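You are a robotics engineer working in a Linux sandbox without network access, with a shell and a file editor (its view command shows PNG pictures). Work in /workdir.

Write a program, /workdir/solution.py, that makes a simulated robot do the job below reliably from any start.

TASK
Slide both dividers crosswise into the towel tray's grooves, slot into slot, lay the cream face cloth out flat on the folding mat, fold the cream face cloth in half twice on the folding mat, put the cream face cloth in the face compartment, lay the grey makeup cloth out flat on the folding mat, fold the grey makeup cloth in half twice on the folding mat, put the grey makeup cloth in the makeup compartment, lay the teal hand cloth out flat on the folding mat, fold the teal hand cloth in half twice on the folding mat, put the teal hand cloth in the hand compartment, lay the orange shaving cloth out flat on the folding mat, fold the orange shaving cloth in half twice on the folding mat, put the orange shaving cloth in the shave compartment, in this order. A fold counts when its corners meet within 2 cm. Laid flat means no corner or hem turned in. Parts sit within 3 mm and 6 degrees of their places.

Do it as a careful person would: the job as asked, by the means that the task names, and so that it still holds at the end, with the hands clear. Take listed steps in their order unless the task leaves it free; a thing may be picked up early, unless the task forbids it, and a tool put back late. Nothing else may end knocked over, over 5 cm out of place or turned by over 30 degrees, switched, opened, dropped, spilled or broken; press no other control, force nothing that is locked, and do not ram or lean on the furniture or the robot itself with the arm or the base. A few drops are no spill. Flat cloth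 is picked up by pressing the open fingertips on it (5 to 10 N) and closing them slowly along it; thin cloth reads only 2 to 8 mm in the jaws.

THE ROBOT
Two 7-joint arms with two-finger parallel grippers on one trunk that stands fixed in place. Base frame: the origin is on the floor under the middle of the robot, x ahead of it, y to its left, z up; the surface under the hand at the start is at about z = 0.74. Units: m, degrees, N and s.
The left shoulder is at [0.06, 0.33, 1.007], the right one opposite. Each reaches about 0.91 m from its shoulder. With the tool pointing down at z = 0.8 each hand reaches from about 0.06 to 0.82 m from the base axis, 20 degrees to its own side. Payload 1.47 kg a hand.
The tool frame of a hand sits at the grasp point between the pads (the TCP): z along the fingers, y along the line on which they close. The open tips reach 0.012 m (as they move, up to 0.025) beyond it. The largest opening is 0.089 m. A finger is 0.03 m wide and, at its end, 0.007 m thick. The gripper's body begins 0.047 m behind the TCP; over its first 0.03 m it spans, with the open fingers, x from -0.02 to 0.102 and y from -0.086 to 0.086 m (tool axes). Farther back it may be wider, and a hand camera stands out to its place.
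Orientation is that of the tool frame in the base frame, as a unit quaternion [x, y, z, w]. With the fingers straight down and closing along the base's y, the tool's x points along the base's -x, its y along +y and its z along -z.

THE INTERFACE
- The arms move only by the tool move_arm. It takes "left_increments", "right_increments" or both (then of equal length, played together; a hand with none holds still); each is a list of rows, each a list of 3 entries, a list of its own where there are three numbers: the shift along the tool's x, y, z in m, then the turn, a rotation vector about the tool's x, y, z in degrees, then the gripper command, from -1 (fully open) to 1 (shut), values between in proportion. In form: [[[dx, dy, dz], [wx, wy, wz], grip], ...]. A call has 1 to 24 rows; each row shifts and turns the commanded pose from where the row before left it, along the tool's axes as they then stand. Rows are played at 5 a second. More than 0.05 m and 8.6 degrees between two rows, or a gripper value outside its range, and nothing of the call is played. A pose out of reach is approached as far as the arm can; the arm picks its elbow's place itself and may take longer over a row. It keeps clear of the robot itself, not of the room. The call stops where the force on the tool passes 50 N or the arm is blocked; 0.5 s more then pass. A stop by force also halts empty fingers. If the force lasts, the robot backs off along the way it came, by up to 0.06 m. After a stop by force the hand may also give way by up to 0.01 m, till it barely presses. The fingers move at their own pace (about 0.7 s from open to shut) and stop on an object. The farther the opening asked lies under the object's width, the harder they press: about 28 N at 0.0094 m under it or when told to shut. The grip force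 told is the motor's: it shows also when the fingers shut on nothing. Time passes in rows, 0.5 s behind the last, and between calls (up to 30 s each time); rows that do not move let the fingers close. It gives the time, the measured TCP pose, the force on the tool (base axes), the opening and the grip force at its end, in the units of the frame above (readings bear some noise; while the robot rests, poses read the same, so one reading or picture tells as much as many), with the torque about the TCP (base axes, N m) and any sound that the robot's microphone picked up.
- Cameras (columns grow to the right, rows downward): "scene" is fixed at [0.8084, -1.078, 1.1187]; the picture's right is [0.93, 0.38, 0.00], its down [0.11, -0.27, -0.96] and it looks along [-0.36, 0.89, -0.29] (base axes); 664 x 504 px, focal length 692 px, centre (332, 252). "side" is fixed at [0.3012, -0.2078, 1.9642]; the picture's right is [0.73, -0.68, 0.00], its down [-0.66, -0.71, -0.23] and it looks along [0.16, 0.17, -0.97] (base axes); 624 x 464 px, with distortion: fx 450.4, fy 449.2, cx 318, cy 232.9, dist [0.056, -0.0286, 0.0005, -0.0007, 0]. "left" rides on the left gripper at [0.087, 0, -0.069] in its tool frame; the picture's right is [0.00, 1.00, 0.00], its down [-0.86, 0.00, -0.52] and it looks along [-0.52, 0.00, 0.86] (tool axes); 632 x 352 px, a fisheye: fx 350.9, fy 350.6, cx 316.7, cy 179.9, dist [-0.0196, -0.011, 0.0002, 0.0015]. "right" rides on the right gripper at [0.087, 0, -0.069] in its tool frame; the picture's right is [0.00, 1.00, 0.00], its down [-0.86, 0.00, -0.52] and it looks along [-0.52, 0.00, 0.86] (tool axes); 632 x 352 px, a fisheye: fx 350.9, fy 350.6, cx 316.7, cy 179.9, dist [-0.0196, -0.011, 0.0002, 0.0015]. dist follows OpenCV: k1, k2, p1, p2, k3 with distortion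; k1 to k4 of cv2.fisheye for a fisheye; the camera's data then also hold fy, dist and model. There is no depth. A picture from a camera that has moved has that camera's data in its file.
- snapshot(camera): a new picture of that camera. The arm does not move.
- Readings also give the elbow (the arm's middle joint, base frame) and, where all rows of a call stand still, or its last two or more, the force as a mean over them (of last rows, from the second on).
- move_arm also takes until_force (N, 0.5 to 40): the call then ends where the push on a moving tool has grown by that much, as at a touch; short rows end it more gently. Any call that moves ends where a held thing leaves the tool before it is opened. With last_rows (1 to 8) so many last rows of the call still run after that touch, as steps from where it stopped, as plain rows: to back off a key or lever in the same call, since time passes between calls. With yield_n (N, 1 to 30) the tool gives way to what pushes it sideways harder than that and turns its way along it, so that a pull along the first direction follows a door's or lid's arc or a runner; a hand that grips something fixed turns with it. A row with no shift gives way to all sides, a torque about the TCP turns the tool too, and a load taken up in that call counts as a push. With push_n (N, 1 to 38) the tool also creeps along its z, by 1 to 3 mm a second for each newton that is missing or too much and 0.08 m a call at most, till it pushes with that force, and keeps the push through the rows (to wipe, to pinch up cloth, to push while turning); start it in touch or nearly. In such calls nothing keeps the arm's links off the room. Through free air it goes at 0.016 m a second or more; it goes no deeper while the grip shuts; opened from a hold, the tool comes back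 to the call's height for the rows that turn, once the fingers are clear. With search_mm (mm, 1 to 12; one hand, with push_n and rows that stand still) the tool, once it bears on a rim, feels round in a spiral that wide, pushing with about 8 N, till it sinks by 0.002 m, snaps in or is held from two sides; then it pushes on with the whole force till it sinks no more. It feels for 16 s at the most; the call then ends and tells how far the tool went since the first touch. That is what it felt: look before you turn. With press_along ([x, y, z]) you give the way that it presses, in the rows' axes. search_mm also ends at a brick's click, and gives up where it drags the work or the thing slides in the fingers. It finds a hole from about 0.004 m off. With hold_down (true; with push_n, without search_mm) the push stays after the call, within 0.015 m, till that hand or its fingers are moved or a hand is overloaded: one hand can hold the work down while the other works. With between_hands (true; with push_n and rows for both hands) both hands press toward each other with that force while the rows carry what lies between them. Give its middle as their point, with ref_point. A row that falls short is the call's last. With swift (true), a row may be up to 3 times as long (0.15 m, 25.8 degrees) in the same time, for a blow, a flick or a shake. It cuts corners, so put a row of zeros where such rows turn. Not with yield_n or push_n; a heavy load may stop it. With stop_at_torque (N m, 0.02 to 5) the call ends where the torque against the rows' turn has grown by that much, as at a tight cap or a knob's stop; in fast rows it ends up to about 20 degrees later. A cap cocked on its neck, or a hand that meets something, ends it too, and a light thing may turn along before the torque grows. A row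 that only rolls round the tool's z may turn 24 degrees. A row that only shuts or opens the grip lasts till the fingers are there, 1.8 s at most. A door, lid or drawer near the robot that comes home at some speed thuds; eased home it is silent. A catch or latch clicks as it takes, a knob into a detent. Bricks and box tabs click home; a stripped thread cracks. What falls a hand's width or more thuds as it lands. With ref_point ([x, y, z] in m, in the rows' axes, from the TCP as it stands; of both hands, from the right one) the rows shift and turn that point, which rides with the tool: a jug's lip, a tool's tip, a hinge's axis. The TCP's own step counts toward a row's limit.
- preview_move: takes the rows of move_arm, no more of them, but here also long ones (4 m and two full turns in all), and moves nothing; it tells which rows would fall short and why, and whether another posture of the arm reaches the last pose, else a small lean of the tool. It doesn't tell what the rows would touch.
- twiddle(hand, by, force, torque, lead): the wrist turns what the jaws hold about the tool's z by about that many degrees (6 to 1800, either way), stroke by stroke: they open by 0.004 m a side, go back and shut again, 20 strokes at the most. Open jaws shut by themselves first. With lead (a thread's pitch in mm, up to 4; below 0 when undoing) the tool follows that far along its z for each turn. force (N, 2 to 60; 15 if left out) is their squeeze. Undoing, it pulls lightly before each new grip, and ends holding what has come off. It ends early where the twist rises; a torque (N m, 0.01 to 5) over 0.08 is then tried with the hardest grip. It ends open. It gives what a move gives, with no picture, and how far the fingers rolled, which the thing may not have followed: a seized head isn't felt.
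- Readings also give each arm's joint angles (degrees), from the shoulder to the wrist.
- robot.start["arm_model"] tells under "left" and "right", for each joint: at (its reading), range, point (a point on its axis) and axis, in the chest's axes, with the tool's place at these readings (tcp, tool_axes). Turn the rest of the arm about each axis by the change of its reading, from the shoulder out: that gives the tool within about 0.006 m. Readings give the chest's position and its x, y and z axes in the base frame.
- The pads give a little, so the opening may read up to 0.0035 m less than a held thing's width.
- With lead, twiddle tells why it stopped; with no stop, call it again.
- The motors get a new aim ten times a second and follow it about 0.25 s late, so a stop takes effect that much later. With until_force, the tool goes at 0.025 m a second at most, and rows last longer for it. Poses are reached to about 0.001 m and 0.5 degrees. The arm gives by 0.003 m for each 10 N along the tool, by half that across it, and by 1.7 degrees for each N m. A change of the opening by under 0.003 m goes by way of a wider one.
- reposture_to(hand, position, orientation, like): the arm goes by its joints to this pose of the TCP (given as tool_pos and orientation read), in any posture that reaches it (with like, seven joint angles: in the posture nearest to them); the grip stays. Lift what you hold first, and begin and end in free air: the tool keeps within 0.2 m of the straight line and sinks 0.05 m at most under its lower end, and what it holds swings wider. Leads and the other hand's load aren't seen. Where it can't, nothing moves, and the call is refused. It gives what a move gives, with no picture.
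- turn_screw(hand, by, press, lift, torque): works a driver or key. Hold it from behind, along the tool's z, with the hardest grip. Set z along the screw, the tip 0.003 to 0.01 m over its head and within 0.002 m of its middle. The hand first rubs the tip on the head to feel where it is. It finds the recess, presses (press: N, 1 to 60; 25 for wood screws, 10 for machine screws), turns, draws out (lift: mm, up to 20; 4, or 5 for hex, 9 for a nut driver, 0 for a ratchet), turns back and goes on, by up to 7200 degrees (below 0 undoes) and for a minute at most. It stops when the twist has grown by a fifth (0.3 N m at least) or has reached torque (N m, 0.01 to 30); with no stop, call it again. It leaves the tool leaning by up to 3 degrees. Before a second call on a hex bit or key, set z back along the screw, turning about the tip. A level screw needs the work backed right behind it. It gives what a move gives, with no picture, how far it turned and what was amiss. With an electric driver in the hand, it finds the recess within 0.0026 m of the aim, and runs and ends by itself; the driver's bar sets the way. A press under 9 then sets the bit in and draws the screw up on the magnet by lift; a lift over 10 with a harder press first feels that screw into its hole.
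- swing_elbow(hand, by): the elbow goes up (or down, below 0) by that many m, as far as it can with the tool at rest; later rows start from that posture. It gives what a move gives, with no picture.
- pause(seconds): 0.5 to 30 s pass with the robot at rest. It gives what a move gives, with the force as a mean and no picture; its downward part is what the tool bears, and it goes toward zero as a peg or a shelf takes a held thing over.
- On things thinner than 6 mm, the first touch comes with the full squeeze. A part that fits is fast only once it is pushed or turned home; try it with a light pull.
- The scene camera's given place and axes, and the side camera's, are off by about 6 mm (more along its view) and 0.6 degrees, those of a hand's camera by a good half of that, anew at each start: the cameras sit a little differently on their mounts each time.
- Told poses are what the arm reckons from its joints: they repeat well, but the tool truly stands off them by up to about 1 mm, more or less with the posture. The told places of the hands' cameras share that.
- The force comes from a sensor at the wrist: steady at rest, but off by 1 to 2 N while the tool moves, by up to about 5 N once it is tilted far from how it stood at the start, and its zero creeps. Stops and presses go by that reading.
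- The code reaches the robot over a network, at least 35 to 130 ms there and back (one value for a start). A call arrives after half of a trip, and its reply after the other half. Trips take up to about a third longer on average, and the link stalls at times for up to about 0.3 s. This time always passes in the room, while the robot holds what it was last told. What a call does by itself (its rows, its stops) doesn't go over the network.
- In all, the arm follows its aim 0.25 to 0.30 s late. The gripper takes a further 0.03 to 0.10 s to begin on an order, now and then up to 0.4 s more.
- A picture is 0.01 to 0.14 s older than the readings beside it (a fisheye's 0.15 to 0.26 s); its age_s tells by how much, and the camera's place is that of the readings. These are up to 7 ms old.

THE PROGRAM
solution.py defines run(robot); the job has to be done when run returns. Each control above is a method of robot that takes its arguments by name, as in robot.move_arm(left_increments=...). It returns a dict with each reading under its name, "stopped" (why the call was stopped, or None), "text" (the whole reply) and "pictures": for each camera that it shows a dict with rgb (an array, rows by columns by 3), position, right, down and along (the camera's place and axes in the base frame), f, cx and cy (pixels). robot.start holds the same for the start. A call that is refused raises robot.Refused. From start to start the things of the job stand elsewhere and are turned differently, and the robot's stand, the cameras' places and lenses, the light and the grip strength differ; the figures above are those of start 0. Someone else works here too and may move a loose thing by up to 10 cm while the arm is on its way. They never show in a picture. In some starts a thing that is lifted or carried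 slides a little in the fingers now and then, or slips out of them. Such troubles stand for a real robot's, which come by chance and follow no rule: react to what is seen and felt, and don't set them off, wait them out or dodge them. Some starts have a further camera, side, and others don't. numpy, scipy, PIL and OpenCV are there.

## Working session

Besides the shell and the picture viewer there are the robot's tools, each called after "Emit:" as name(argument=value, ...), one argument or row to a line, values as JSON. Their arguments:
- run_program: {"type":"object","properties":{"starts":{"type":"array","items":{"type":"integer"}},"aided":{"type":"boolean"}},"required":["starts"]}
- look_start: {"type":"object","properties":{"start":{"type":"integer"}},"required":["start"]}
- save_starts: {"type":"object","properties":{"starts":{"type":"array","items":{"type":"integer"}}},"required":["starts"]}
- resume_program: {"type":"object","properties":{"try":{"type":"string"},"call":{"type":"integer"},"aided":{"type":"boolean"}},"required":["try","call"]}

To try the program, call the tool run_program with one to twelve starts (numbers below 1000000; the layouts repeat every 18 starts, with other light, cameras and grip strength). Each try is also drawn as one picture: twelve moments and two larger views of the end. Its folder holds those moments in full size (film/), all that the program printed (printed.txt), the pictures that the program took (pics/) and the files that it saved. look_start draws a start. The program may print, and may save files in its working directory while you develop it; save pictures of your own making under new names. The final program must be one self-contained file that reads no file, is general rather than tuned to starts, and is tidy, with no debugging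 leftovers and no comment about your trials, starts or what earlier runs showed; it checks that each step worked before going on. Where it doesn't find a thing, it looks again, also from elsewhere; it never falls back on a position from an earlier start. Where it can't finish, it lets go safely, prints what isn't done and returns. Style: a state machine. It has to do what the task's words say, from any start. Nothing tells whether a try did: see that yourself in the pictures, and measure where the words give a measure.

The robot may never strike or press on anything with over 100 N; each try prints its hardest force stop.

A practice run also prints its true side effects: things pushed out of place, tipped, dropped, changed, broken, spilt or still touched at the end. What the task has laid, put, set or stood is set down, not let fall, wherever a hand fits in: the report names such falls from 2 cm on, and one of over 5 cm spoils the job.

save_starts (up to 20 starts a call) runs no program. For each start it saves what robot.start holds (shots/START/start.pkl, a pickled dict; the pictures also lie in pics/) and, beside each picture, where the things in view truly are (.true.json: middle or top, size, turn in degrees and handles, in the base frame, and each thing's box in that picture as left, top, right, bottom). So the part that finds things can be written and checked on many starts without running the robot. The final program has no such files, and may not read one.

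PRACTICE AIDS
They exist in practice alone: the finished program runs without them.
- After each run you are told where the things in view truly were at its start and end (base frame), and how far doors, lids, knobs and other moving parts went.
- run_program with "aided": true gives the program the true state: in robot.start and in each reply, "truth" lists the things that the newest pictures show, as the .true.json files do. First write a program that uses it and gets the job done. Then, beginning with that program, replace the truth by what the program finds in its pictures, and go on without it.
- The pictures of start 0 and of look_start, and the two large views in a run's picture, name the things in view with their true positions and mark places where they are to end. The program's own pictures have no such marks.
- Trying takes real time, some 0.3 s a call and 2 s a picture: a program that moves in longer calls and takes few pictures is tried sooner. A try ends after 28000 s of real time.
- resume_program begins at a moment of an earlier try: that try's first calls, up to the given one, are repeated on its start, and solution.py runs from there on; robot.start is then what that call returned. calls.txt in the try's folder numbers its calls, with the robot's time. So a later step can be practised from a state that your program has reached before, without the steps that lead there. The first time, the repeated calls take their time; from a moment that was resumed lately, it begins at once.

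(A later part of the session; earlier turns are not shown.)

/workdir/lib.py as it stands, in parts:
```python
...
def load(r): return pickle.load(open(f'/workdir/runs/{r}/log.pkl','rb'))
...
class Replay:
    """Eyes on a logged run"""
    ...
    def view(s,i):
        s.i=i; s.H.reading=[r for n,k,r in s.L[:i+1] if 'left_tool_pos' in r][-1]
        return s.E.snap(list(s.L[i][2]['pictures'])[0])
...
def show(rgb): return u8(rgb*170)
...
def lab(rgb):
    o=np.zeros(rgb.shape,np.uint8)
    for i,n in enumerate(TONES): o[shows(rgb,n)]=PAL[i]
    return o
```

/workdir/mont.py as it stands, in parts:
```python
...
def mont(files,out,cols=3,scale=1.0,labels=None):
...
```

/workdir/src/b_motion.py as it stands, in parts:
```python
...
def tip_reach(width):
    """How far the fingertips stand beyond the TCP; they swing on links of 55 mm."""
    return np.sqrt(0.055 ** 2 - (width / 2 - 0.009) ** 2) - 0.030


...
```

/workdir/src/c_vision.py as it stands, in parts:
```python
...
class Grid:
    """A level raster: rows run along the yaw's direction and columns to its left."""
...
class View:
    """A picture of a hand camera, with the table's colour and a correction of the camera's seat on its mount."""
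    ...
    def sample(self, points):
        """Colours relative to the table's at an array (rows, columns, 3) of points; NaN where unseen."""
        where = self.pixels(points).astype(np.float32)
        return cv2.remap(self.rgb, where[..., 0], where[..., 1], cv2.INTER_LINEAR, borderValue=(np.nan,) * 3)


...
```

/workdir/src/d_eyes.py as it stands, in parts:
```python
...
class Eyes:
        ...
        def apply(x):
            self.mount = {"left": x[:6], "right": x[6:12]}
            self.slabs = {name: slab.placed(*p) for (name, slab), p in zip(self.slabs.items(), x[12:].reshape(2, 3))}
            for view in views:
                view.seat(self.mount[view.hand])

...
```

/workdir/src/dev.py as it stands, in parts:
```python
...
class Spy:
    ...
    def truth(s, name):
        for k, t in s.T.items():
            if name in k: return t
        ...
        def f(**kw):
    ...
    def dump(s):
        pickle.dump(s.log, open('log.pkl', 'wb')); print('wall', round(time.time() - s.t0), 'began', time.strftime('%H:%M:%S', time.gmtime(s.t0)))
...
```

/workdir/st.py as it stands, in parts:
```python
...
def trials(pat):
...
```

```bash
cd /workdir; sed -n 246,257p runs/034_start3125/trace.txt | cut -c1-700; python st.py 034 f2 laid smoothed STOW
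```

```text
   . rect [[0.126, 0.127], [-0.135, 0.127], [-0.135, -0.131], [0.127, -0.127]] [0.261 0.257 0.262 0.253] 0.0043 0.0673 | 
@171 t=344 grey INSPECT -> FOLD_ONCE [[127,-126,7],[-131,-128,3],[-130,129,4],[128,127,5]] open1.0 top9 d[253,257,258,258,362,363]
#172 move t=347.1 w=4 l=8 r=8 swift=True L[0.4789,0.2422,0.7726] F[-0.8,-0.5,-0.1] w0.0376 g0.0 R[0.4803,0.0579,0.772] F[0.3,0.2,0.3] w0.0376 g0.0  
#173 move t=355.5 w=33 l=15 r=15 push_n=7 L[0.4706,0.2397,0.7695] F[2.0,-0.8,7.7] w0.006 g4.5 R[0.4716,0.0585,0.7695] F[4.3,0.9,5.6] w0.006 g7.4  
   . scoop 0.006 0.006 | [[110,-125,16],[-131,-128,3],[-124,130,4],[114,118,8]] open0.94 top19 d[238,241,243,258,346,347]
#174 move t=358.6 w=14 l=12 r=12 L[0.2569,0.2499,0.7759] F[1.7,-0.5,5.4] w0.006 g4.2 R[0.2549,0.0636,0.7742] F[2.8,0.1,3.4] w0.0048 g4.0  
   . held | [[-115,-120,19],[-131,-128,3],[-124,130,3],[-98,130,20]] open0.46 top39 d[24,31,251,251,258,261]
#175 snap t=358.6 w=1 camera=right  
#176 move t=359.6 w=5 l=6 r=6 L[0.2494,0.2508,0.7762] F[-1.4,-1.6,1.9] w0.0304 g0.0 R[0.2452,0.063,0.776] F[1.0,0.2,1.1] w0.0304 g0.3  {'left hand out of reach, approached as far as the arm can': "row 2 (row 2: the arm would meet the robot's body; short by 0.004 m and 0.0 degrees)"}
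   . free | [[-118,-121,14],[-131,-128,3],[-124,130,3],[-102,127,30]] open0.47 top39 d[18,35,249,251,258,258]
#177 move t=361.8 w=11 l=19 r=19 L[0.305,0.2481,0.8123] F[-0.3,-0.4,-0.3] w0.0092 g0.0 R[0.2986,0.0633,0.7724] F[-2.5,-0.1,5.8] w0.0112 g4.8 stopped in row 5 (right hand): the force on the tool passed its limit at 56 N (the reading {'stops so far': '1, the hardest at 56 N', 'stopped in row 5 (right hand)': 'the force on the tool passed its limit at 56 N (the readings are from after the stop); the commanded pose is now the measured one'}
   . f1 | [[-79,-116,14],[-127,-127,3],[-125,129,3],[-135,120,14]] open0.51 top26 d[17,50,243,247,250,256]
{'f1_deep': [0.024, 0.032], 'f2_deep': [0.031, 0.034], 'st_off': [0.05, 0.064], 'st_deep': [0.06, 0.068]}
3124 cr 1101 1:(12,7,8)(-3,8,5) f:(11,7)(-2,11)(-2,1)=14/19h41 l:(2,10)(-5,14)(-4,2)=15/17h41 s:(3,10)(-5,15)(-4,2)=16/18h41 S:(3,10)(-5,15)(-4,2)=16/18h41 
3124 gr 0000 1:(-5,7,8)(-14,10,6) f:(-6,6)(-4,19)(7,6)=19/25h41 l:(-12,2)(-7,17)(6,6)=18/26h40 s:(-12,2)(-7,16)(7,5)=19/26h41 S:(-12,2)(-7,16)(7,5)=19/26h41 
3124 te 1101 1:(1,3,7)(-15,11,8) f:(1,4)(0,14)(9,3)=14/26h36 l:(2,6)(10,17)(14,6)=20/28h36 s:(2,6)(10,18)(15,7)=21/28h36 S:(2,6)(10,18)(15,7)=21/28h36 
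3124 or 0100 1:(-1,7,6)(-10,9,6) f:(-2,5)(3,15)(8,4)=15/20h30 l:(-2,11)(4,20)(4,7)=20/23h31 s:(-3,12)(3,21)(4,8)=21/24h31 S:(-3,12)(3,21)(4,8)=21/24h31 
3125 cr 1110 1:(3,6,7)(0,6,8) f:(3,7)(2,12)(-2,-2)=15/22h41 l:(1,7)(4,12)(-10,-4)=21/22h37 s:(1,7)(4,11)(-11,-5)=22/23h38 S:(1,7)(4,11)(-11,-5)=22/23h38 
3125 gr 1000 1:(-11,-9,9)(36,2,7) f:(-10,-7)(29,7)(-9,-8)=41/42h38 l:(0,-2)(41,11)(0,-5)=44/44h33 s:(-1,-2)(40,10)(-1,-5)=44/44h33 S:(-1,-2)(40,10)(-1,-5)=44/44h33 
3125 te 0010 1:(10,13,9)(-5,12,7) f:(10,15)(-1,11)(3,9)=18/24h34 l:(8,18)(-3,13)(-1,9)=20/20h35 s:(8,18)(-2,13)(0,9)=20/20h35 S:(8,18)(-2,13)(0,9)=20/20h35 
3125 or 0111 1:(-3,9,11)(-7,9,11) f:(-2,17)(-3,15)(2,11)=17/24h38 l:(5,18)(4,16)(5,10)=19/20h38 s:(6,18)(5,16)(5,10)=19/20h39 S:(6,18)(5,16)(5,10)=19/20h39 
3126 cr 0011 1:(7,6,11)(-8,10,11) f:(7,6)(-3,5)(1,-1)=10/23h37 l:(7,8)(8,9)(8,-1)=12/22h40 s:(8,9)(8,10)(9,0)=13/22h41 S:(8,9)(8,10)(9,0)=13/22h41 
3126 gr 1100 1:(14,8,4)(1,11,5) f:(14,7)(5,10)(-1,-1)=17/21h40 l:(13,16)(5,21)(-6,8)=22/26h40 s:(15,16)(6,20)(-7,7)=24/26h40 S:(15,16)(6,20)(-7,7)=24/26h40 
3126 te 1110 1:(232,9,12)(246,26,3) RECOVER
3126 te 1110 1:(10,8,6)(-12,12,7) f:(10,9)(0,7)(9,2)=13/20h43 l:(7,12)(-2,12)(4,5)=14/18h40 s:(6,13)(-2,12)(4,5)=14/19h41 S:(6,13)(-2,12)(4,5)=14/19h41 
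3126 or 1010 1:(11,4,8)(-12,11,2) f:(11,4)(2,12)(11,2)=13/22h40 l:(6,4)(-1,12)(2,1)=12/18h42 s:(6,3)(-1,12)(2,-1)=13/18h42 S:(6,3)(-1,12)(2,-1)=13/18h42 
3127 cr 1000 1:(14,8,3)(6,9,6) f:(13,7)(10,10)(0,2)=15/18h40 l:(2,3)(3,7)(-9,-4)=16/18h41 s:(2,3)(3,7)(-9,-4)=16/18h40 S:(2,3)(3,7)(-9,-4)=16/18h40 
3127 gr 0001 1:(10,10,6)(0,13,6) f:(9,9)(3,6)(-4,-8)=21/24h39 l:(7,10)(8,12)(-4,-10)=25/25h41 s:(7,11)(7,12)(-5,-10)=25/26h41 S:(7,11)(7,12)(-5,-10)=25/26h41 
3127 te 1011 1:(6,7,10)(0,12,3) f:(8,11)(3,7)(-5,-11)=26/27h39 l:(10,13)(11,12)(-2,-9)=25/27h40 s:(9,14)(10,13)(-4,-8)=26/27h41 S:(9,14)(10,13)(-4,-8)=26/27h41 
3127 or 1110 1:(10,8,6)(0,11,0) f:(10,9)(1,7)(-3,-1)=16/19h35 l:(9,10)(1,11)(-8,1)=19/20h34 s:(10,10)(1,11)(-7,1)=19/20h34 S:(10,10)(1,11)(-7,1)=19/20h34 
3128 cr 1101 1:(16,9,3)(-14,16,8) f:(16,10)(-2,9)(8,7)=19/22h43 l:(14,10)(5,13)(12,10)=17/20h46 s:(14,11)(4,14)(12,10)=18/20h46 S:(14,11)(4,14)(12,10)=18/20h46 
3128 gr 1110 1:(13,9,6)(2,13,6) f:(13,10)(3,4)(-2,0)=18/22h40 l:(10,14)(-2,11)(-11,6)=22/24h38 s:(10,14)(-2,11)(-11,5)=23/25h38 S:(10,14)(-2,11)(-11,5)=23/25h38 
3128 te 0011 1:(-1,9,7)(-8,14,10) f:(0,10)(-6,4)(2,2)=10/24h31 l:(4,17)(8,15)(9,10)=17/23h32 s:(4,17)(8,14)(8,9)=17/23h31 S:(4,17)(8,14)(8,9)=17/23h31 
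3128 or 0001 1:(11,8,6)(1,10,5) f:(11,7)(7,8)(0,-2)=14/19h41 l:(9,7)(7,9)(-3,-5)=17/19h41 s:(8,7)(7,9)(-4,-5)=18/19h41 S:(8,7)(7,9)(-4,-5)=18/19h41 
3129 cr 0011 1:(2,7,10)(-9,7,10) f:(1,7)(4,11)(9,0)=12/25h35 l:(2,8)(15,15)(15,2)=21/25h34 s:(1,9)(14,16)(14,3)=21/25h34 S:(1,9)(14,16)(14,3)=21/25h34 
3129 gr 0100 1:(10,7,5)(0,11,6) f:(9,7)(1,4)(-2,-4)=16/20h40 l:(4,6)(-3,5)(-10,-8)=20/22h41 s:(5,6)(-3,4)(-10,-8)=21/22h41 S:(5,6)(-3,4)(-10,-8)=21/22h41 
3129 te 0101 1:(236,-27,13)(237,-14,22) RECOVER
3129 te 0101 1:(10,9,11)(-1,11,11) f:(10,11)(1,2)(2,-1)=15/19h38 l:(4,16)(-7,7)(-7,3)=17/21h37 s:(5,16)(-7,7)(-7,2)=18/21h37 S:(5,16)(-7,7)(-7,2)=18/21h37 
3129 or 0011 1:(-6,9,7)(-11,12,6) f:(-6,8)(-12,4)(-2,0)=13/19h43 l:(-3,10)(-2,11)(3,1)=11/17h41 s:(-3,10)(-3,11)(2,0)=12/17h41 S:(-3,10)(-3,11)(2,0)=12/17h41 
```

```bash
cd /workdir
cat t3.py; cat > t7.py <<'E'
from st import *
LG={}
def tips(r,h): return (np.array(r[h+'_tool_pos'])+Rotation.from_quat(r[h+'_orientation']).apply([0,0,tip_reach(r[h+'_grip_width'])]))*1e3
def last(L,i): return [r for n,k,r in L[:i+1] if 'left_tool_pos' in r][-1]
if __name__=='__main__':
  for t in trials(sys.argv[1]):
    S=t['S']
    if 'f1' not in S: continue
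    if t['run'] not in LG: LG={t['run']:Replay(t['run'])}
    R=LG[t['run']]; L=R.L; m=np.array(R.truth(S['scoop']['call'],'folding mat')['top'])*1e3
    o=[t['run'][9:],t['item'][:2],int(t['T']['f1_deep']*1e3)]
    for h,a,b in (('left',0,1),('right',3,2)):
        r=last(L,S['scoop']['call']); p=tips(r,h)-m; r2=last(L,S['held']['call']); q=tips(r2,h)-m
        c0=S['INSPECT']['c']; c1=S['scoop']['c']; c2=S['held']['c']; c3=S['free']['c'];c4=S['FOLD_ONCE']['c']
        o+=[f"| d{c0[a,0]-p[0]:.0f} w{r[h+'_grip_width']*1e3:.1f}/{r2[h+'_grip_width']*1e3:.1f} s{c1[a,0]-p[0]:.0f},{c1[a,2]:.0f} aim{q[0]-c0[b,0]:.0f} out {q[0]-c2[a,0]:.0f} {q[0]-c3[a,0]:.0f} {q[0]-c4[a,0]:.0f} n{c1[b,0]-c0[b,0]:.0f},{c4[b,0]-c0[b,0]:.0f} ={c4[a,0]-c4[b,0]:.0f}"]
    print(*o)
E
python t7.py 034 | sort -k3,3 -s
```

```text
from lib import *
import sys
from st import trials,f
rows=[]
for t in sum([trials(a) for a in sys.argv[1:]],[]):
    S=t['S']
    if 'f2' not in S: continue
    L=load(t['run']); h='right'; sc='scoop' if 'pinch' in S else 'scoop+'
    m=np.array(next(x for r in L for x in r[2].get('truth') or [] if 'folding mat' in x['name'])['top'])
    tcp=lambda tag:(np.array(L[S[tag]['call']][2][h+'_tool_pos'])-m-[0,0,.025])*1e3
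    w=lambda tag:L[S[tag]['call']][2][h+'_grip_width']*1e3
    c=lambda tag:S[tag]['c']
    y=lambda tag,ref:f(c(tag)[[3,2],1]-tcp(ref)[1])
    rows.append((t['T']['f2_deep'],t['T']['sm_h'],t['run'][-2:]+t['item'][0],f"w{w(sc):.1f} {w('held+'):.1f} pre{y('FOLD_ONCE',sc)} free{y('free+','held+')} end{y('f2','held+')} z{f(c('f2')[[3,2],2])} low{f((c('f2')-c('FOLD_ONCE'))[[1,0],1])} hand{(tcp('held+')-c('FOLD_ONCE')[1])[1]:.0f}"))
for r in sorted(rows): print(*r)
3124 gr 24 | d21 w4.5/4.5 s12,3 aim11 out -11 19 16 n1,0 =-5 | d21 w4.8/4.8 s11,3 aim12 out -9 25 25 n1,1 =-14
3124 or 24 | d19 w3.8/3.5 s8,20 aim15 out 1 15 15 n1,1 =-1 | d23 w4.8/4.8 s12,3 aim15 out -10 24 24 n1,1 =-10
3125 te 24 | d15 w4.1/3.6 s9,16 aim16 out -5 4 6 n0,0 =10 | d16 w3.6/3.2 s6,19 aim15 out 8 21 22 n0,-2 =-5
3125 or 24 | d25 w5.3/4.8 s9,3 aim15 out -10 18 18 n0,0 =-3 | d24 w4.8/4.8 s10,3 aim15 out -9 20 22 n0,0 =-7
3126 cr 24 | d23 w5.2/5.2 s10,14 aim11 out 2 6 6 n0,-2 =7 | d24 w3.6/3.6 s12,21 aim17 out -2 24 25 n0,0 =-8
3127 gr 24 | d15 w3.6/3.1 s7,15 aim15 out 2 4 5 n0,0 =10 | d15 w3.1/2.8 s5,19 aim15 out 5 15 15 n1,0 =0
3128 te 24 | d24 w3.7/3.1 s10,26 aim11 out -3 12 12 n0,0 =-1 | d22 w5.9/4.7 s7,3 aim15 out -8 21 24 n0,-1 =-8
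3128 or 24 | d20 w5.9/3.7 s7,16 aim18 out 2 6 7 n0,0 =11 | d19 w6.5/5.3 s9,17 aim18 out 5 15 16 n1,1 =1
3129 cr 24 | d21 w4.0/3.6 s9,17 aim13 out -1 9 9 n2,2 =2 | d22 w4.9/4.9 s8,3 aim19 out -7 24 27 n1,1 =-9
3129 gr 24 | d17 w3.6/3.2 s9,14 aim14 out 2 5 5 n0,-1 =10 | d13 w3.6/3.2 s3,20 aim16 out 10 15 15 n1,1 =0
3129 te 24 | d18 w4.0/3.2 s10,15 aim15 out 3 5 6 n0,-1 =10 | d17 w3.6/3.2 s7,15 aim16 out 6 17 16 n1,1 =-1
3129 or 24 | d23 w4.9/4.9 s13,3 aim13 out -12 19 20 n1,-1 =-6 | d23 w5.2/5.2 s11,3 aim15 out -11 24 27 n-1,-1 =-11
3124 cr 32 | d26 w3.5/3.2 s13,15 aim22 out 1 7 7 n3,3 =12 | d29 w5.1/4.5 s17,16 aim22 out -12 25 25 n0,0 =-3
3124 te 32 | d27 w3.8/3.8 s12,17 aim18 out -9 16 17 n0,0 =1 | d31 w4.5/4.5 s12,4 aim22 out -12 31 34 n3,3 =-15
3125 cr 32 | d28 w5.6/3.2 s16,14 aim21 out 0 17 18 n2,0 =3 | d28 w4.1/4.1 s14,24 aim23 out 5 21 21 n2,2 =0
3125 gr 32 | d28 w6.0/6.0 s14,8 aim22 out -10 -6 28 n6,5 =-11 | d26 w6.0/4.8 s9,16 aim21 out 5 8 -19 n0,4 =36
3126 gr 32 | d25 w6.4/5.6 s9,16 aim20 out 2 6 7 n1,-1 =14 | d25 w4.8/5.2 s6,23 aim21 out 9 19 20 n0,0 =1
3126 te 32 | d28 w5.2/4.8 s9,25 aim18 out 1 15 6 n1,2 =10 | d33 w7.5/6.8 s15,4 aim21 out -14 34 33 n0,0 =-12
3126 or 32 | d29 w4.4/4.8 s12,14 aim25 out 3 10 13 n0,1 =11 | d28 w7.2/6.8 s5,28 aim25 out 5 32 34 n3,3 =-12
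3127 cr 32 | d26 w3.9/3.6 s9,17 aim24 out 4 11 11 n0,-1 =14 | d24 w3.6/3.6 s9,19 aim25 out 5 17 19 n0,0 =6
3127 te 32 | d24 w4.5/4.5 s8,6 aim25 out -7 18 19 n0,0 =6 | d24 w5.3/4.8 s10,26 aim23 out 4 21 21 n3,2 =0
3127 or 32 | d24 w3.6/3.6 s8,20 aim26 out 1 15 16 n0,0 =10 | d30 w6.7/4.8 s12,4 aim25 out -9 23 24 n1,1 =0
3128 cr 32 | d26 w7.1/3.7 s9,17 aim25 out 1 9 9 n0,0 =16 | d26 w6.5/6.5 s13,12 aim24 out -11 26 31 n7,7 =-14
3128 gr 32 | d25 w6.8/3.7 s9,16 aim22 out 3 9 9 n0,0 =13 | d21 w6.8/3.7 s3,26 aim24 out 1 21 22 n0,0 =2
```

```bash
cd /workdir; cat > t8.py <<'E'
from t7 import *
for t in trials(sys.argv[1]):
    S=t['S']
    if 'f1' not in S: continue
    if t['run'] not in LG: LG={t['run']:Replay(t['run'])}
    R=LG[t['run']]; L=R.L; m=np.array(R.truth(S['scoop']['call'],'folding mat')['top'])*1e3
    o=[t['run'][9:],t['item'][:2],int(t['T']['f1_deep']*1e3)]
    seen=S['INSPECT']['seen']*1e3; c0=S['INSPECT']['c']
    for h,a,b in (('left',0,1),('right',3,2)):
        r=last(L,S['scoop']['call']); p=tips(r,h)-m; r0=last(L,S['scoop']['call']-1); p0=tips(r0,h)-m; inner=p0[0]-r0[h+'_grip_width']*500
        o+=[f"| d{c0[a,0]-p[0]:.0f} d0 {c0[a,0]-inner:.0f} seen{seen[a,0]-c0[a,0]:+.0f} z{c0[a,2]:.0f} F{r[h+'_force'][0]:.0f} plan{seen[a,0]-inner:.0f} near{seen[b,0]-c0[b,0]:+.0f}"]
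    print(*o,f"top{S['INSPECT']['top']*1e3:.0f}")
E
python t8.py 034 | sort -k3,3 -s
```

```text
3124 gr 24 | d21 d0 25 seen+1 z3 F2 plan25 near-5 | d21 d0 24 seen+2 z4 F-1 plan26 near-4 top7
3124 or 24 | d19 d0 25 seen+1 z13 F4 plan26 near-1 | d23 d0 28 seen-1 z9 F2 plan27 near-1 top13
3125 te 24 | d15 d0 22 seen+6 z6 F2 plan28 near-1 | d16 d0 21 seen+2 z11 F3 plan23 near-5 top11
3125 or 24 | d25 d0 29 seen-5 z4 F1 plan24 near-2 | d24 d0 28 seen-4 z7 F1 plan24 near-1 top9
3126 cr 24 | d23 d0 27 seen-3 z8 F4 plan24 near-5 | d24 d0 28 seen-4 z9 F2 plan24 near-2 top11
3127 gr 24 | d15 d0 19 seen+3 z9 F3 plan21 near-4 | d15 d0 21 seen+4 z12 F2 plan25 near-3 top12
3128 te 24 | d24 d0 27 seen-1 z9 F0 plan26 near-5 | d22 d0 27 seen-5 z3 F-1 plan22 near-5 top11
3128 or 24 | d20 d0 24 seen-1 z9 F4 plan23 near-0 | d19 d0 26 seen-1 z11 F5 plan25 near-0 top12
3129 cr 24 | d21 d0 29 seen-1 z5 F4 plan28 near-3 | d22 d0 28 seen-8 z3 F2 plan20 near-3 top10
3129 gr 24 | d17 d0 22 seen+2 z8 F3 plan24 near-5 | d13 d0 21 seen+3 z13 F5 plan24 near-4 top13
3129 te 24 | d18 d0 22 seen+1 z3 F1 plan24 near-3 | d17 d0 23 seen+0 z8 F4 plan23 near-3 top13
3129 or 24 | d23 d0 29 seen-2 z12 F1 plan26 near-4 | d23 d0 27 seen-4 z12 F3 plan23 near-2 top12
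3124 cr 32 | d26 d0 33 seen+1 z5 F4 plan35 near-2 | d29 d0 35 seen-1 z12 F3 plan33 near-3 top12
3124 te 32 | d27 d0 32 seen+4 z4 F3 plan35 near-4 | d31 d0 36 seen-5 z4 F2 plan30 near-6 top14
3125 cr 32 | d28 d0 35 seen-2 z8 F2 plan33 near-4 | d28 d0 34 seen-1 z8 F2 plan34 near-2 top11
3125 gr 32 | d28 d0 35 seen-2 z5 F2 plan33 near-5 | d26 d0 32 seen-0 z7 F4 plan32 near-4 top9
3126 gr 32 | d25 d0 31 seen+3 z13 F4 plan34 near-3 | d25 d0 30 seen+2 z12 F3 plan32 near-4 top13
3126 te 32 | d28 d0 35 seen+0 z9 F2 plan35 near-5 | d33 d0 36 seen-5 z11 F0 plan31 near-5 top12
3126 or 32 | d29 d0 35 seen-0 z10 F2 plan35 near-0 | d28 d0 32 seen+1 z14 F-2 plan33 near-1 top14
3127 cr 32 | d26 d0 31 seen-1 z12 F2 plan31 near-3 | d24 d0 31 seen+0 z11 F3 plan32 near-2 top12
3127 te 32 | d24 d0 27 seen+1 z3 F1 plan29 near-2 | d24 d0 31 seen+1 z9 F3 plan33 near-3 top10
3127 or 32 | d24 d0 30 seen+1 z13 F3 plan31 near-1 | d30 d0 36 seen-4 z8 F2 plan32 near-3 top13
3128 cr 32 | d26 d0 32 seen+0 z9 F2 plan32 near-2 | d26 d0 33 seen-0 z10 F4 plan33 near-2 top11
3128 gr 32 | d25 d0 31 seen+1 z9 F4 plan32 near-5 | d21 d0 29 seen+5 z12 F5 plan34 near-3 top12
```

```bash
cd /workdir; cat > t9.py <<'E'
from t7 import *
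for t in trials(sys.argv[1]):
    S=t['S']
    if 'f2' not in S: continue
    if t['run'] not in LG: LG={t['run']:Replay(t['run'])}
    R=LG[t['run']]; L=R.L; sc='scoop' if 'pinch' in S else 'scoop+'; m=np.array(R.truth(S[sc]['call'],'folding mat')['top'])*1e3
    o=[t['run'][9:],t['item'][:2],int(t['T']['f2_deep']*1e3)]; h='right'
    r=last(L,S[sc]['call']); p=tips(r,h)-m; r2=last(L,S['held+']['call']); q=tips(r2,h)-m
    c0=S['FOLD_ONCE']['c']; c1=S[sc]['c']; c3=S['free+']['c'];c4=S['f2']['c']; seen=S['FOLD_ONCE']['seen']*1e3
    o+=[f"d{f(p[1]-c0[[2,3],1])} w{r[h+'_grip_width']*1e3:.1f}/{r2[h+'_grip_width']*1e3:.1f} aim{q[1]-c0[1,1]:.0f} free{f(c3[[2,3],1]-q[1])} end{f(c4[[2,3],1]-q[1])} gain{f(c4[[2,3],1]-q[1]-p[1]+c0[[2,3],1])} low{f((c4-c0)[[1,0],1])} z{f(c4[[2,3],2])} seen{seen[1,1]-c0[1,1]:+.0f},{seen[2,1]-c0[2,1]:+.0f} L2 {c0[0,1]-c0[1,1]:.0f} L4y {c4[2,1]-c4[1,1]:.0f} | x r{c0[3,0]-c0[2,0]:.0f} {c4[3,0]-c4[2,0]:.0f} gain{c4[2,0]-c0[2,0]-q[0]+p[0]:.0f}"]
    print(*o)
E
python t9.py 034 | sort -k3,3 -s
```

```text
3124 gr 31 d(26,16) w7.0/7.0 aim-17 free(22,36) end(23,36) gain(-2,21) low(0,-1) z(23,18) seen+11,+3 L2 7 L4y 6 | x r-14 -11 gain-0
3125 gr 31 d(25,23) w7.7/7.1 aim-27 free(19,34) end(19,34) gain(-5,12) low(0,2) z(18,16) seen-4,-4 L2 -9 L4y -8 | x r36 38 gain-2
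3125 te 31 d(24,12) w7.7/6.8 aim-18 free(28,30) end(28,30) gain(4,18) low(1,3) z(25,14) seen+14,-2 L2 13 L4y 9 | x r-5 -4 gain4
3126 cr 31 d(26,16) w7.5/7.5 aim-22 free(20,27) end(21,27) gain(-5,11) low(0,0) z(26,13) seen+5,-1 L2 6 L4y -1 | x r-8 -4 gain-0
3126 or 31 d(28,17) w7.5/7.5 aim-25 free(28,36) end(27,37) gain(-2,19) low(0,0) z(22,21) seen+0,+2 L2 4 L4y 2 | x r-12 -9 gain1
3127 cr 31 d(27,18) w7.3/7.3 aim-22 free(24,31) end(24,32) gain(-3,14) low(0,-1) z(20,15) seen+6,-0 L2 8 L4y 2 | x r6 10 gain-1
3127 gr 31 d(24,11) w7.3/4.5 aim-17 free(8,23) end(9,23) gain(-15,12) low(0,-1) z(19,18) seen+13,-1 L2 10 L4y -8 | x r0 7 gain-4
3127 te 31 d(25,13) w6.7/4.8 aim-17 free(10,24) end(6,24) gain(-19,11) low(0,4) z(18,16) seen+10,-2 L2 7 L4y -11 | x r0 8 gain-8
3128 te 31 d(22,8) w8.4/7.1 aim-22 free(23,26) end(24,26) gain(2,18) low(0,1) z(27,17) seen+12,+1 L2 9 L4y 2 | x r-8 -8 gain4
3128 or 31 d(27,17) w8.4/8.1 aim-22 free(20,30) end(20,30) gain(-7,13) low(0,-1) z(21,17) seen+6,+0 L2 8 L4y -2 | x r1 7 gain-1
3129 cr 31 d(22,15) w7.2/7.6 aim-27 free(26,38) end(27,38) gain(5,23) low(0,0) z(26,19) seen+5,+3 L2 7 L4y 0 | x r-9 -5 gain6
3129 or 31 d(26,14) w7.6/7.2 aim-22 free(23,26) end(23,27) gain(-3,13) low(1,0) z(22,17) seen+9,+1 L2 9 L4y 0 | x r-11 -10 gain1
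3124 cr 34 d(29,21) w8.0/7.7 aim-23 free(25,34) end(24,34) gain(-5,13) low(0,0) z(21,14) seen+6,-1 L2 7 L4y 1 | x r-3 0 gain-2
3124 te 34 d(25,14) w7.7/7.0 aim-29 free(32,43) end(32,43) gain(7,29) low(0,1) z(27,14) seen+4,+2 L2 3 L4y 3 | x r-15 -9 gain4
3124 or 34 d(30,21) w8.0/7.7 aim-24 free(28,38) end(28,39) gain(-2,18) low(0,-2) z(21,16) seen+7,+3 L2 7 L4y 4 | x r-10 -5 gain0
3125 cr 34 d(30,24) w8.0/7.7 aim-25 free(23,37) end(23,37) gain(-7,13) low(0,1) z(26,15) seen+5,-1 L2 6 L4y -2 | x r0 4 gain-1
3125 or 34 d(29,20) w8.3/8.0 aim-23 free(34,38) end(34,38) gain(6,19) low(0,8) z(24,14) seen+9,-0 L2 9 L4y 11 | x r-7 -5 gain0
3126 gr 34 d(28,17) w8.1/8.1 aim-24 free(24,34) end(23,34) gain(-6,16) low(0,-1) z(21,18) seen+7,-0 L2 8 L4y -1 | x r1 6 gain-1
3126 te 34 d(29,17) w8.1/7.5 aim-23 free(21,29) end(25,30) gain(-4,13) low(0,1) z(21,13) seen+9,+2 L2 8 L4y 2 | x r-12 -9 gain2
3127 or 34 d(28,17) w7.6/7.6 aim-25 free(25,32) end(24,32) gain(-4,15) low(0,1) z(17,14) seen+6,+1 L2 8 L4y -1 | x r0 4 gain-4
3128 cr 34 d(30,14) w8.4/8.1 aim-26 free(34,35) end(34,36) gain(4,22) low(1,2) z(25,13) seen+8,+6 L2 9 L4y 7 | x r-14 -10 gain2
3128 gr 34 d(28,15) w7.7/6.5 aim-22 free(23,25) end(22,26) gain(-6,11) low(0,1) z(21,16) seen+9,-1 L2 9 L4y 0 | x r2 5 gain0
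3129 gr 34 d(28,17) w7.2/7.2 aim-24 free(21,28) end(21,29) gain(-7,12) low(1,1) z(22,17) seen+8,+1 L2 7 L4y -4 | x r0 3 gain-1
3129 te 34 d(27,16) w7.9/7.2 aim-24 free(23,25) end(23,26) gain(-4,10) low(0,2) z(22,16) seen+10,+0 L2 9 L4y -1 | x r-1 -1 gain1
```

```bash
cd /workdir; cat cv.py; cat f1v.py; cat mont.py
```

```text
from lib import *
import sys
from st import trials,f,rel
run,tags=sys.argv[1],sys.argv[2].split(','); sel=sys.argv[3] if len(sys.argv)>3 else '.'; ims=[]; R={}
for t in trials(run):
    n=t['run'][-2:]+t['item'][0]
    if not re.search(sel,n): continue
    for tag in tags:
        if tag not in t['S']: continue
        e=t['S'][tag]; r=R.setdefault(t['run'],None) or Replay(t['run']); R[t['run']]=r
        i=e['call']
        while not r.L[i][2].get('pictures'): i+=1
        v=r.view(i); m=np.array(r.truth(i,'folding mat')['top']); c=e['c']/1e3+m
        g=Grid(c[:,:2].mean(0)+(.055,-.055),.095,.765,.00065); im=show(v.sample(g.points))
        for k,col in zip((1,0,3,2),((255,0,0),(0,255,0),(0,255,255),(0,0,255))):
            q=(g.frame.local(v.on_plane(v.pixels(c[k]),.765))+g.frame.half)/g.cell; cv2.circle(im,(int(q[1]),int(q[0])),2,col,-1)
        im=im[::-1,::-1].copy(); cv2.putText(im,n+' '+tag+' '+rel(e['c']).split('=')[1],(3,14),0,.5,(255,255,255),1); ims.append(im)
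cols=int(sys.argv[4]) if len(sys.argv)>4 else 5
ims+=[np.zeros_like(ims[0])]*(-len(ims)%cols)
cv2.imwrite('v/a.png',np.vstack([np.hstack(ims[i:i+cols]) for i in range(0,len(ims),cols)]))
from lib import *
import sys,re
from st import trials,f
ims=[];labs=[]; tag=sys.argv[2]
for t in trials(sys.argv[1]):
    if tag not in t['S']: continue
    R=Replay(t['run']); i=t['S'][tag]['call']; idx=[k for k in range(i+1) if R.L[k][0]=='snapshot'][-2:]; c=t['S'][tag]['c']
    g=Grid(R.E.slabs['mat'].at(-.07,0),(.085,.15),MAT_Z+.008,.001)
    im=composite([R.view(k) for k in idx],g); im=im/np.nanpercentile(im[40:130,50:250].max(-1),90)*1.3
    ims.append(show(im)[::-1,::-1].copy()); labs.append(f"{t['run'][-2:]} {f(c[0]-c[1])}{f(c[3]-c[2])}")
mont(ims[:20],'v/a.png',4,1.0,labs)
import sys,cv2,numpy as np
def mont(files,out,cols=3,scale=1.0,labels=None):
    ims=[]
    for i,f in enumerate(files):
        im=cv2.imread(f) if isinstance(f,str) else f.copy()
        im=cv2.resize(im,None,fx=scale,fy=scale,interpolation=cv2.INTER_AREA if scale<1 else cv2.INTER_CUBIC)
        t=labels[i] if labels else (f[-28:] if isinstance(f,str) else str(i))
        cv2.putText(im,t,(3,14),0,0.45,(0,255,255),1)
        ims.append(im)
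    h=max(i.shape[0] for i in ims);w=max(i.shape[1] for i in ims)
    rows=(len(ims)+cols-1)//cols
    M=np.zeros((rows*h,cols*w,3),np.uint8)
    for i,im in enumerate(ims):
        M[i//cols*h:i//cols*h+im.shape[0],i%cols*w:i%cols*w+im.shape[1]]=im
    cv2.imwrite(out,M)
if __name__=='__main__':
    mont(sys.argv[4:],sys.argv[1],int(sys.argv[2]),float(sys.argv[3]))
```

```bash
cd /workdir; python f1v.py 034 FOLD_ONCE
```

```text
(no output)
```

View /workdir/v/a.png

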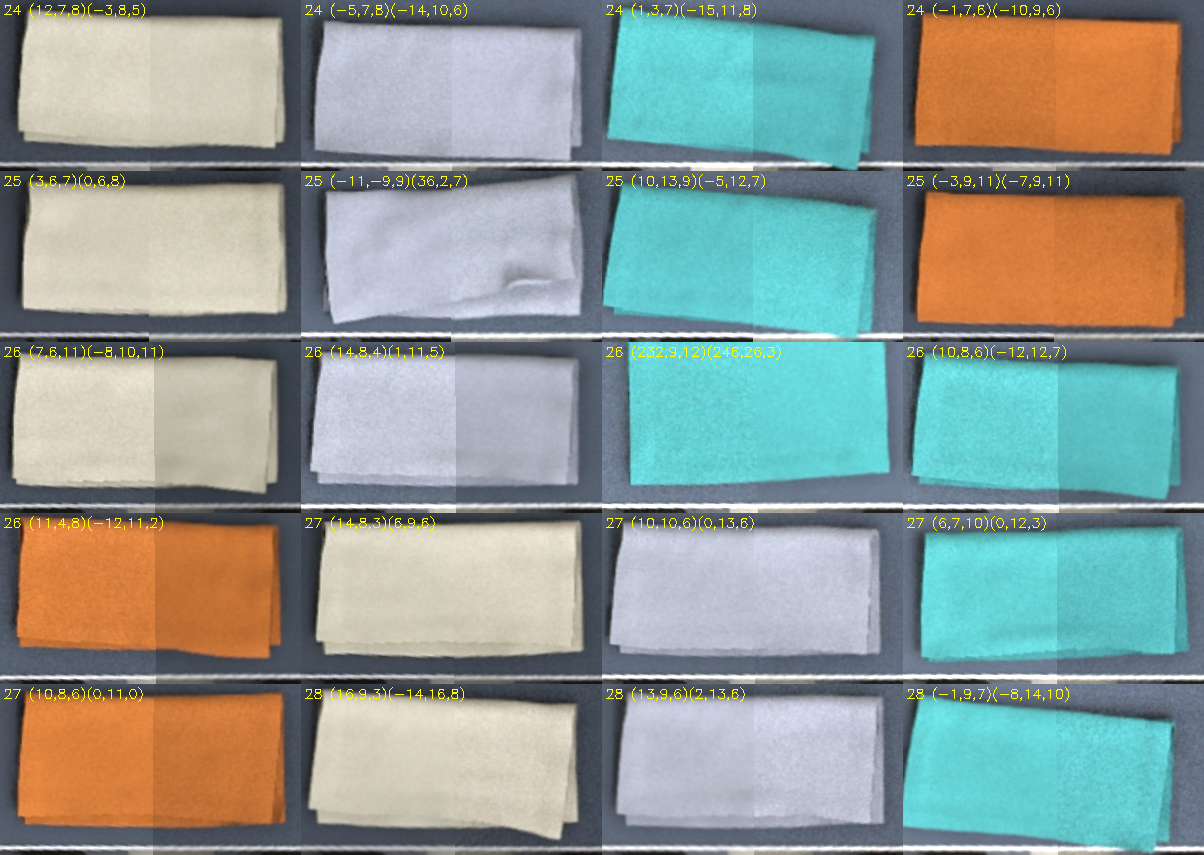

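```bash
cd /workdir; python cv.py 034 tB '2[4-7]' 4
```

```text
(no output)
```

View /workdir/v/a.png

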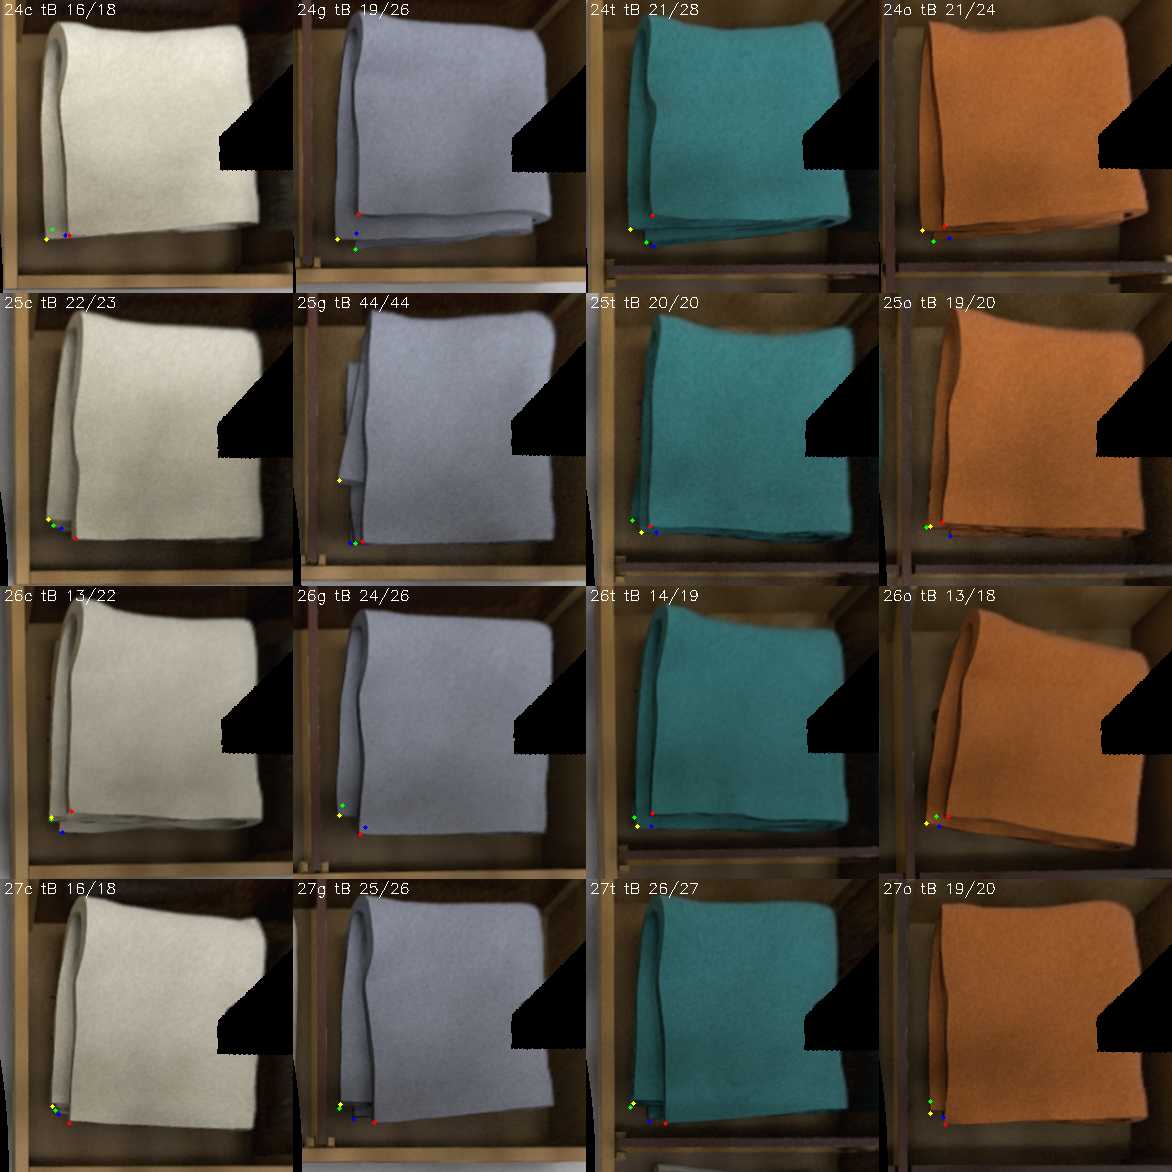

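```bash
cd /workdir; cat > mk.py <<'E'
# cache of labelled close-ups
from lib import *
from st import trials
import sys
out=[]
for run in sys.argv[1:]:
  R=None
  for t in trials(run):
    if R is None or R.name!=t['run']: R=Replay(t['run']); R.name=t['run']
    for tag,e in t['S'].items():
        if tag in ('oB','mA','mB','mC','tA','tB','tC'): idx=[e['call']]
        elif tag in ('INSPECT','FOLD_ONCE','FOLD_AGAIN'): idx=[k for k in range(e['call']+1) if R.L[k][0]=='snapshot'][-2:]
        else: continue
        if not R.L[idx[0]][2].get('pictures'): print('nopic',tag); continue
        m=np.array(R.truth(idx[-1],'folding mat')['top'])
        out.append(dict(name=t['run'][-2:]+t['item'][0],item=t['item'],tag=tag,views=[R.view(i).__dict__ for i in idx],c=e['c']/1e3+m,m=m,slabs={k:(s.centre,s.yaw,s.half,s.z) for k,s in R.E.slabs.items()}))
pickle.dump(out,open('cache.pkl','wb')); print(Counter(o['tag'] for o in out))
E
python mk.py 028 034; cat >> lib.py <<'E'
def cache(*tags,f='cache.pkl'):
    out=[]
    for o in pickle.load(open('/workdir/'+f,'rb')):
        if o['tag'] in tags:
            vs=[]
            for d in o['views']: v=View.__new__(View); v.__dict__=d; vs.append(v)
            out.append(dict(o,views=vs))
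    return out
E
cat > t10.py <<'E'
from lib import *
ims=[];labs=[]
for o in cache('tA')[3:43:2]+cache('tA')[0:16:4]:
    v=o['views'][0]; c=o['c']; g=Grid(c[:,:2].mean(0)+(.015,-.015),.045,.76,.0006); rgb=v.sample(g.points)
    ims.append(np.hstack([show(rgb*1.3)[::-1,::-1],lab(cv2.GaussianBlur(rgb,(3,3),0))[::-1,::-1]])); labs.append(o['name'])
mont(ims,'v/a.png',4,1.0,labs)
E
python t10.py
```

```text
Counter({'INSPECT': 68, 'FOLD_ONCE': 68, 'FOLD_AGAIN': 43, 'tA': 43, 'tB': 43, 'oB': 19, 'mA': 19, 'mB': 19, 'mC': 19, 'tC': 19})
```

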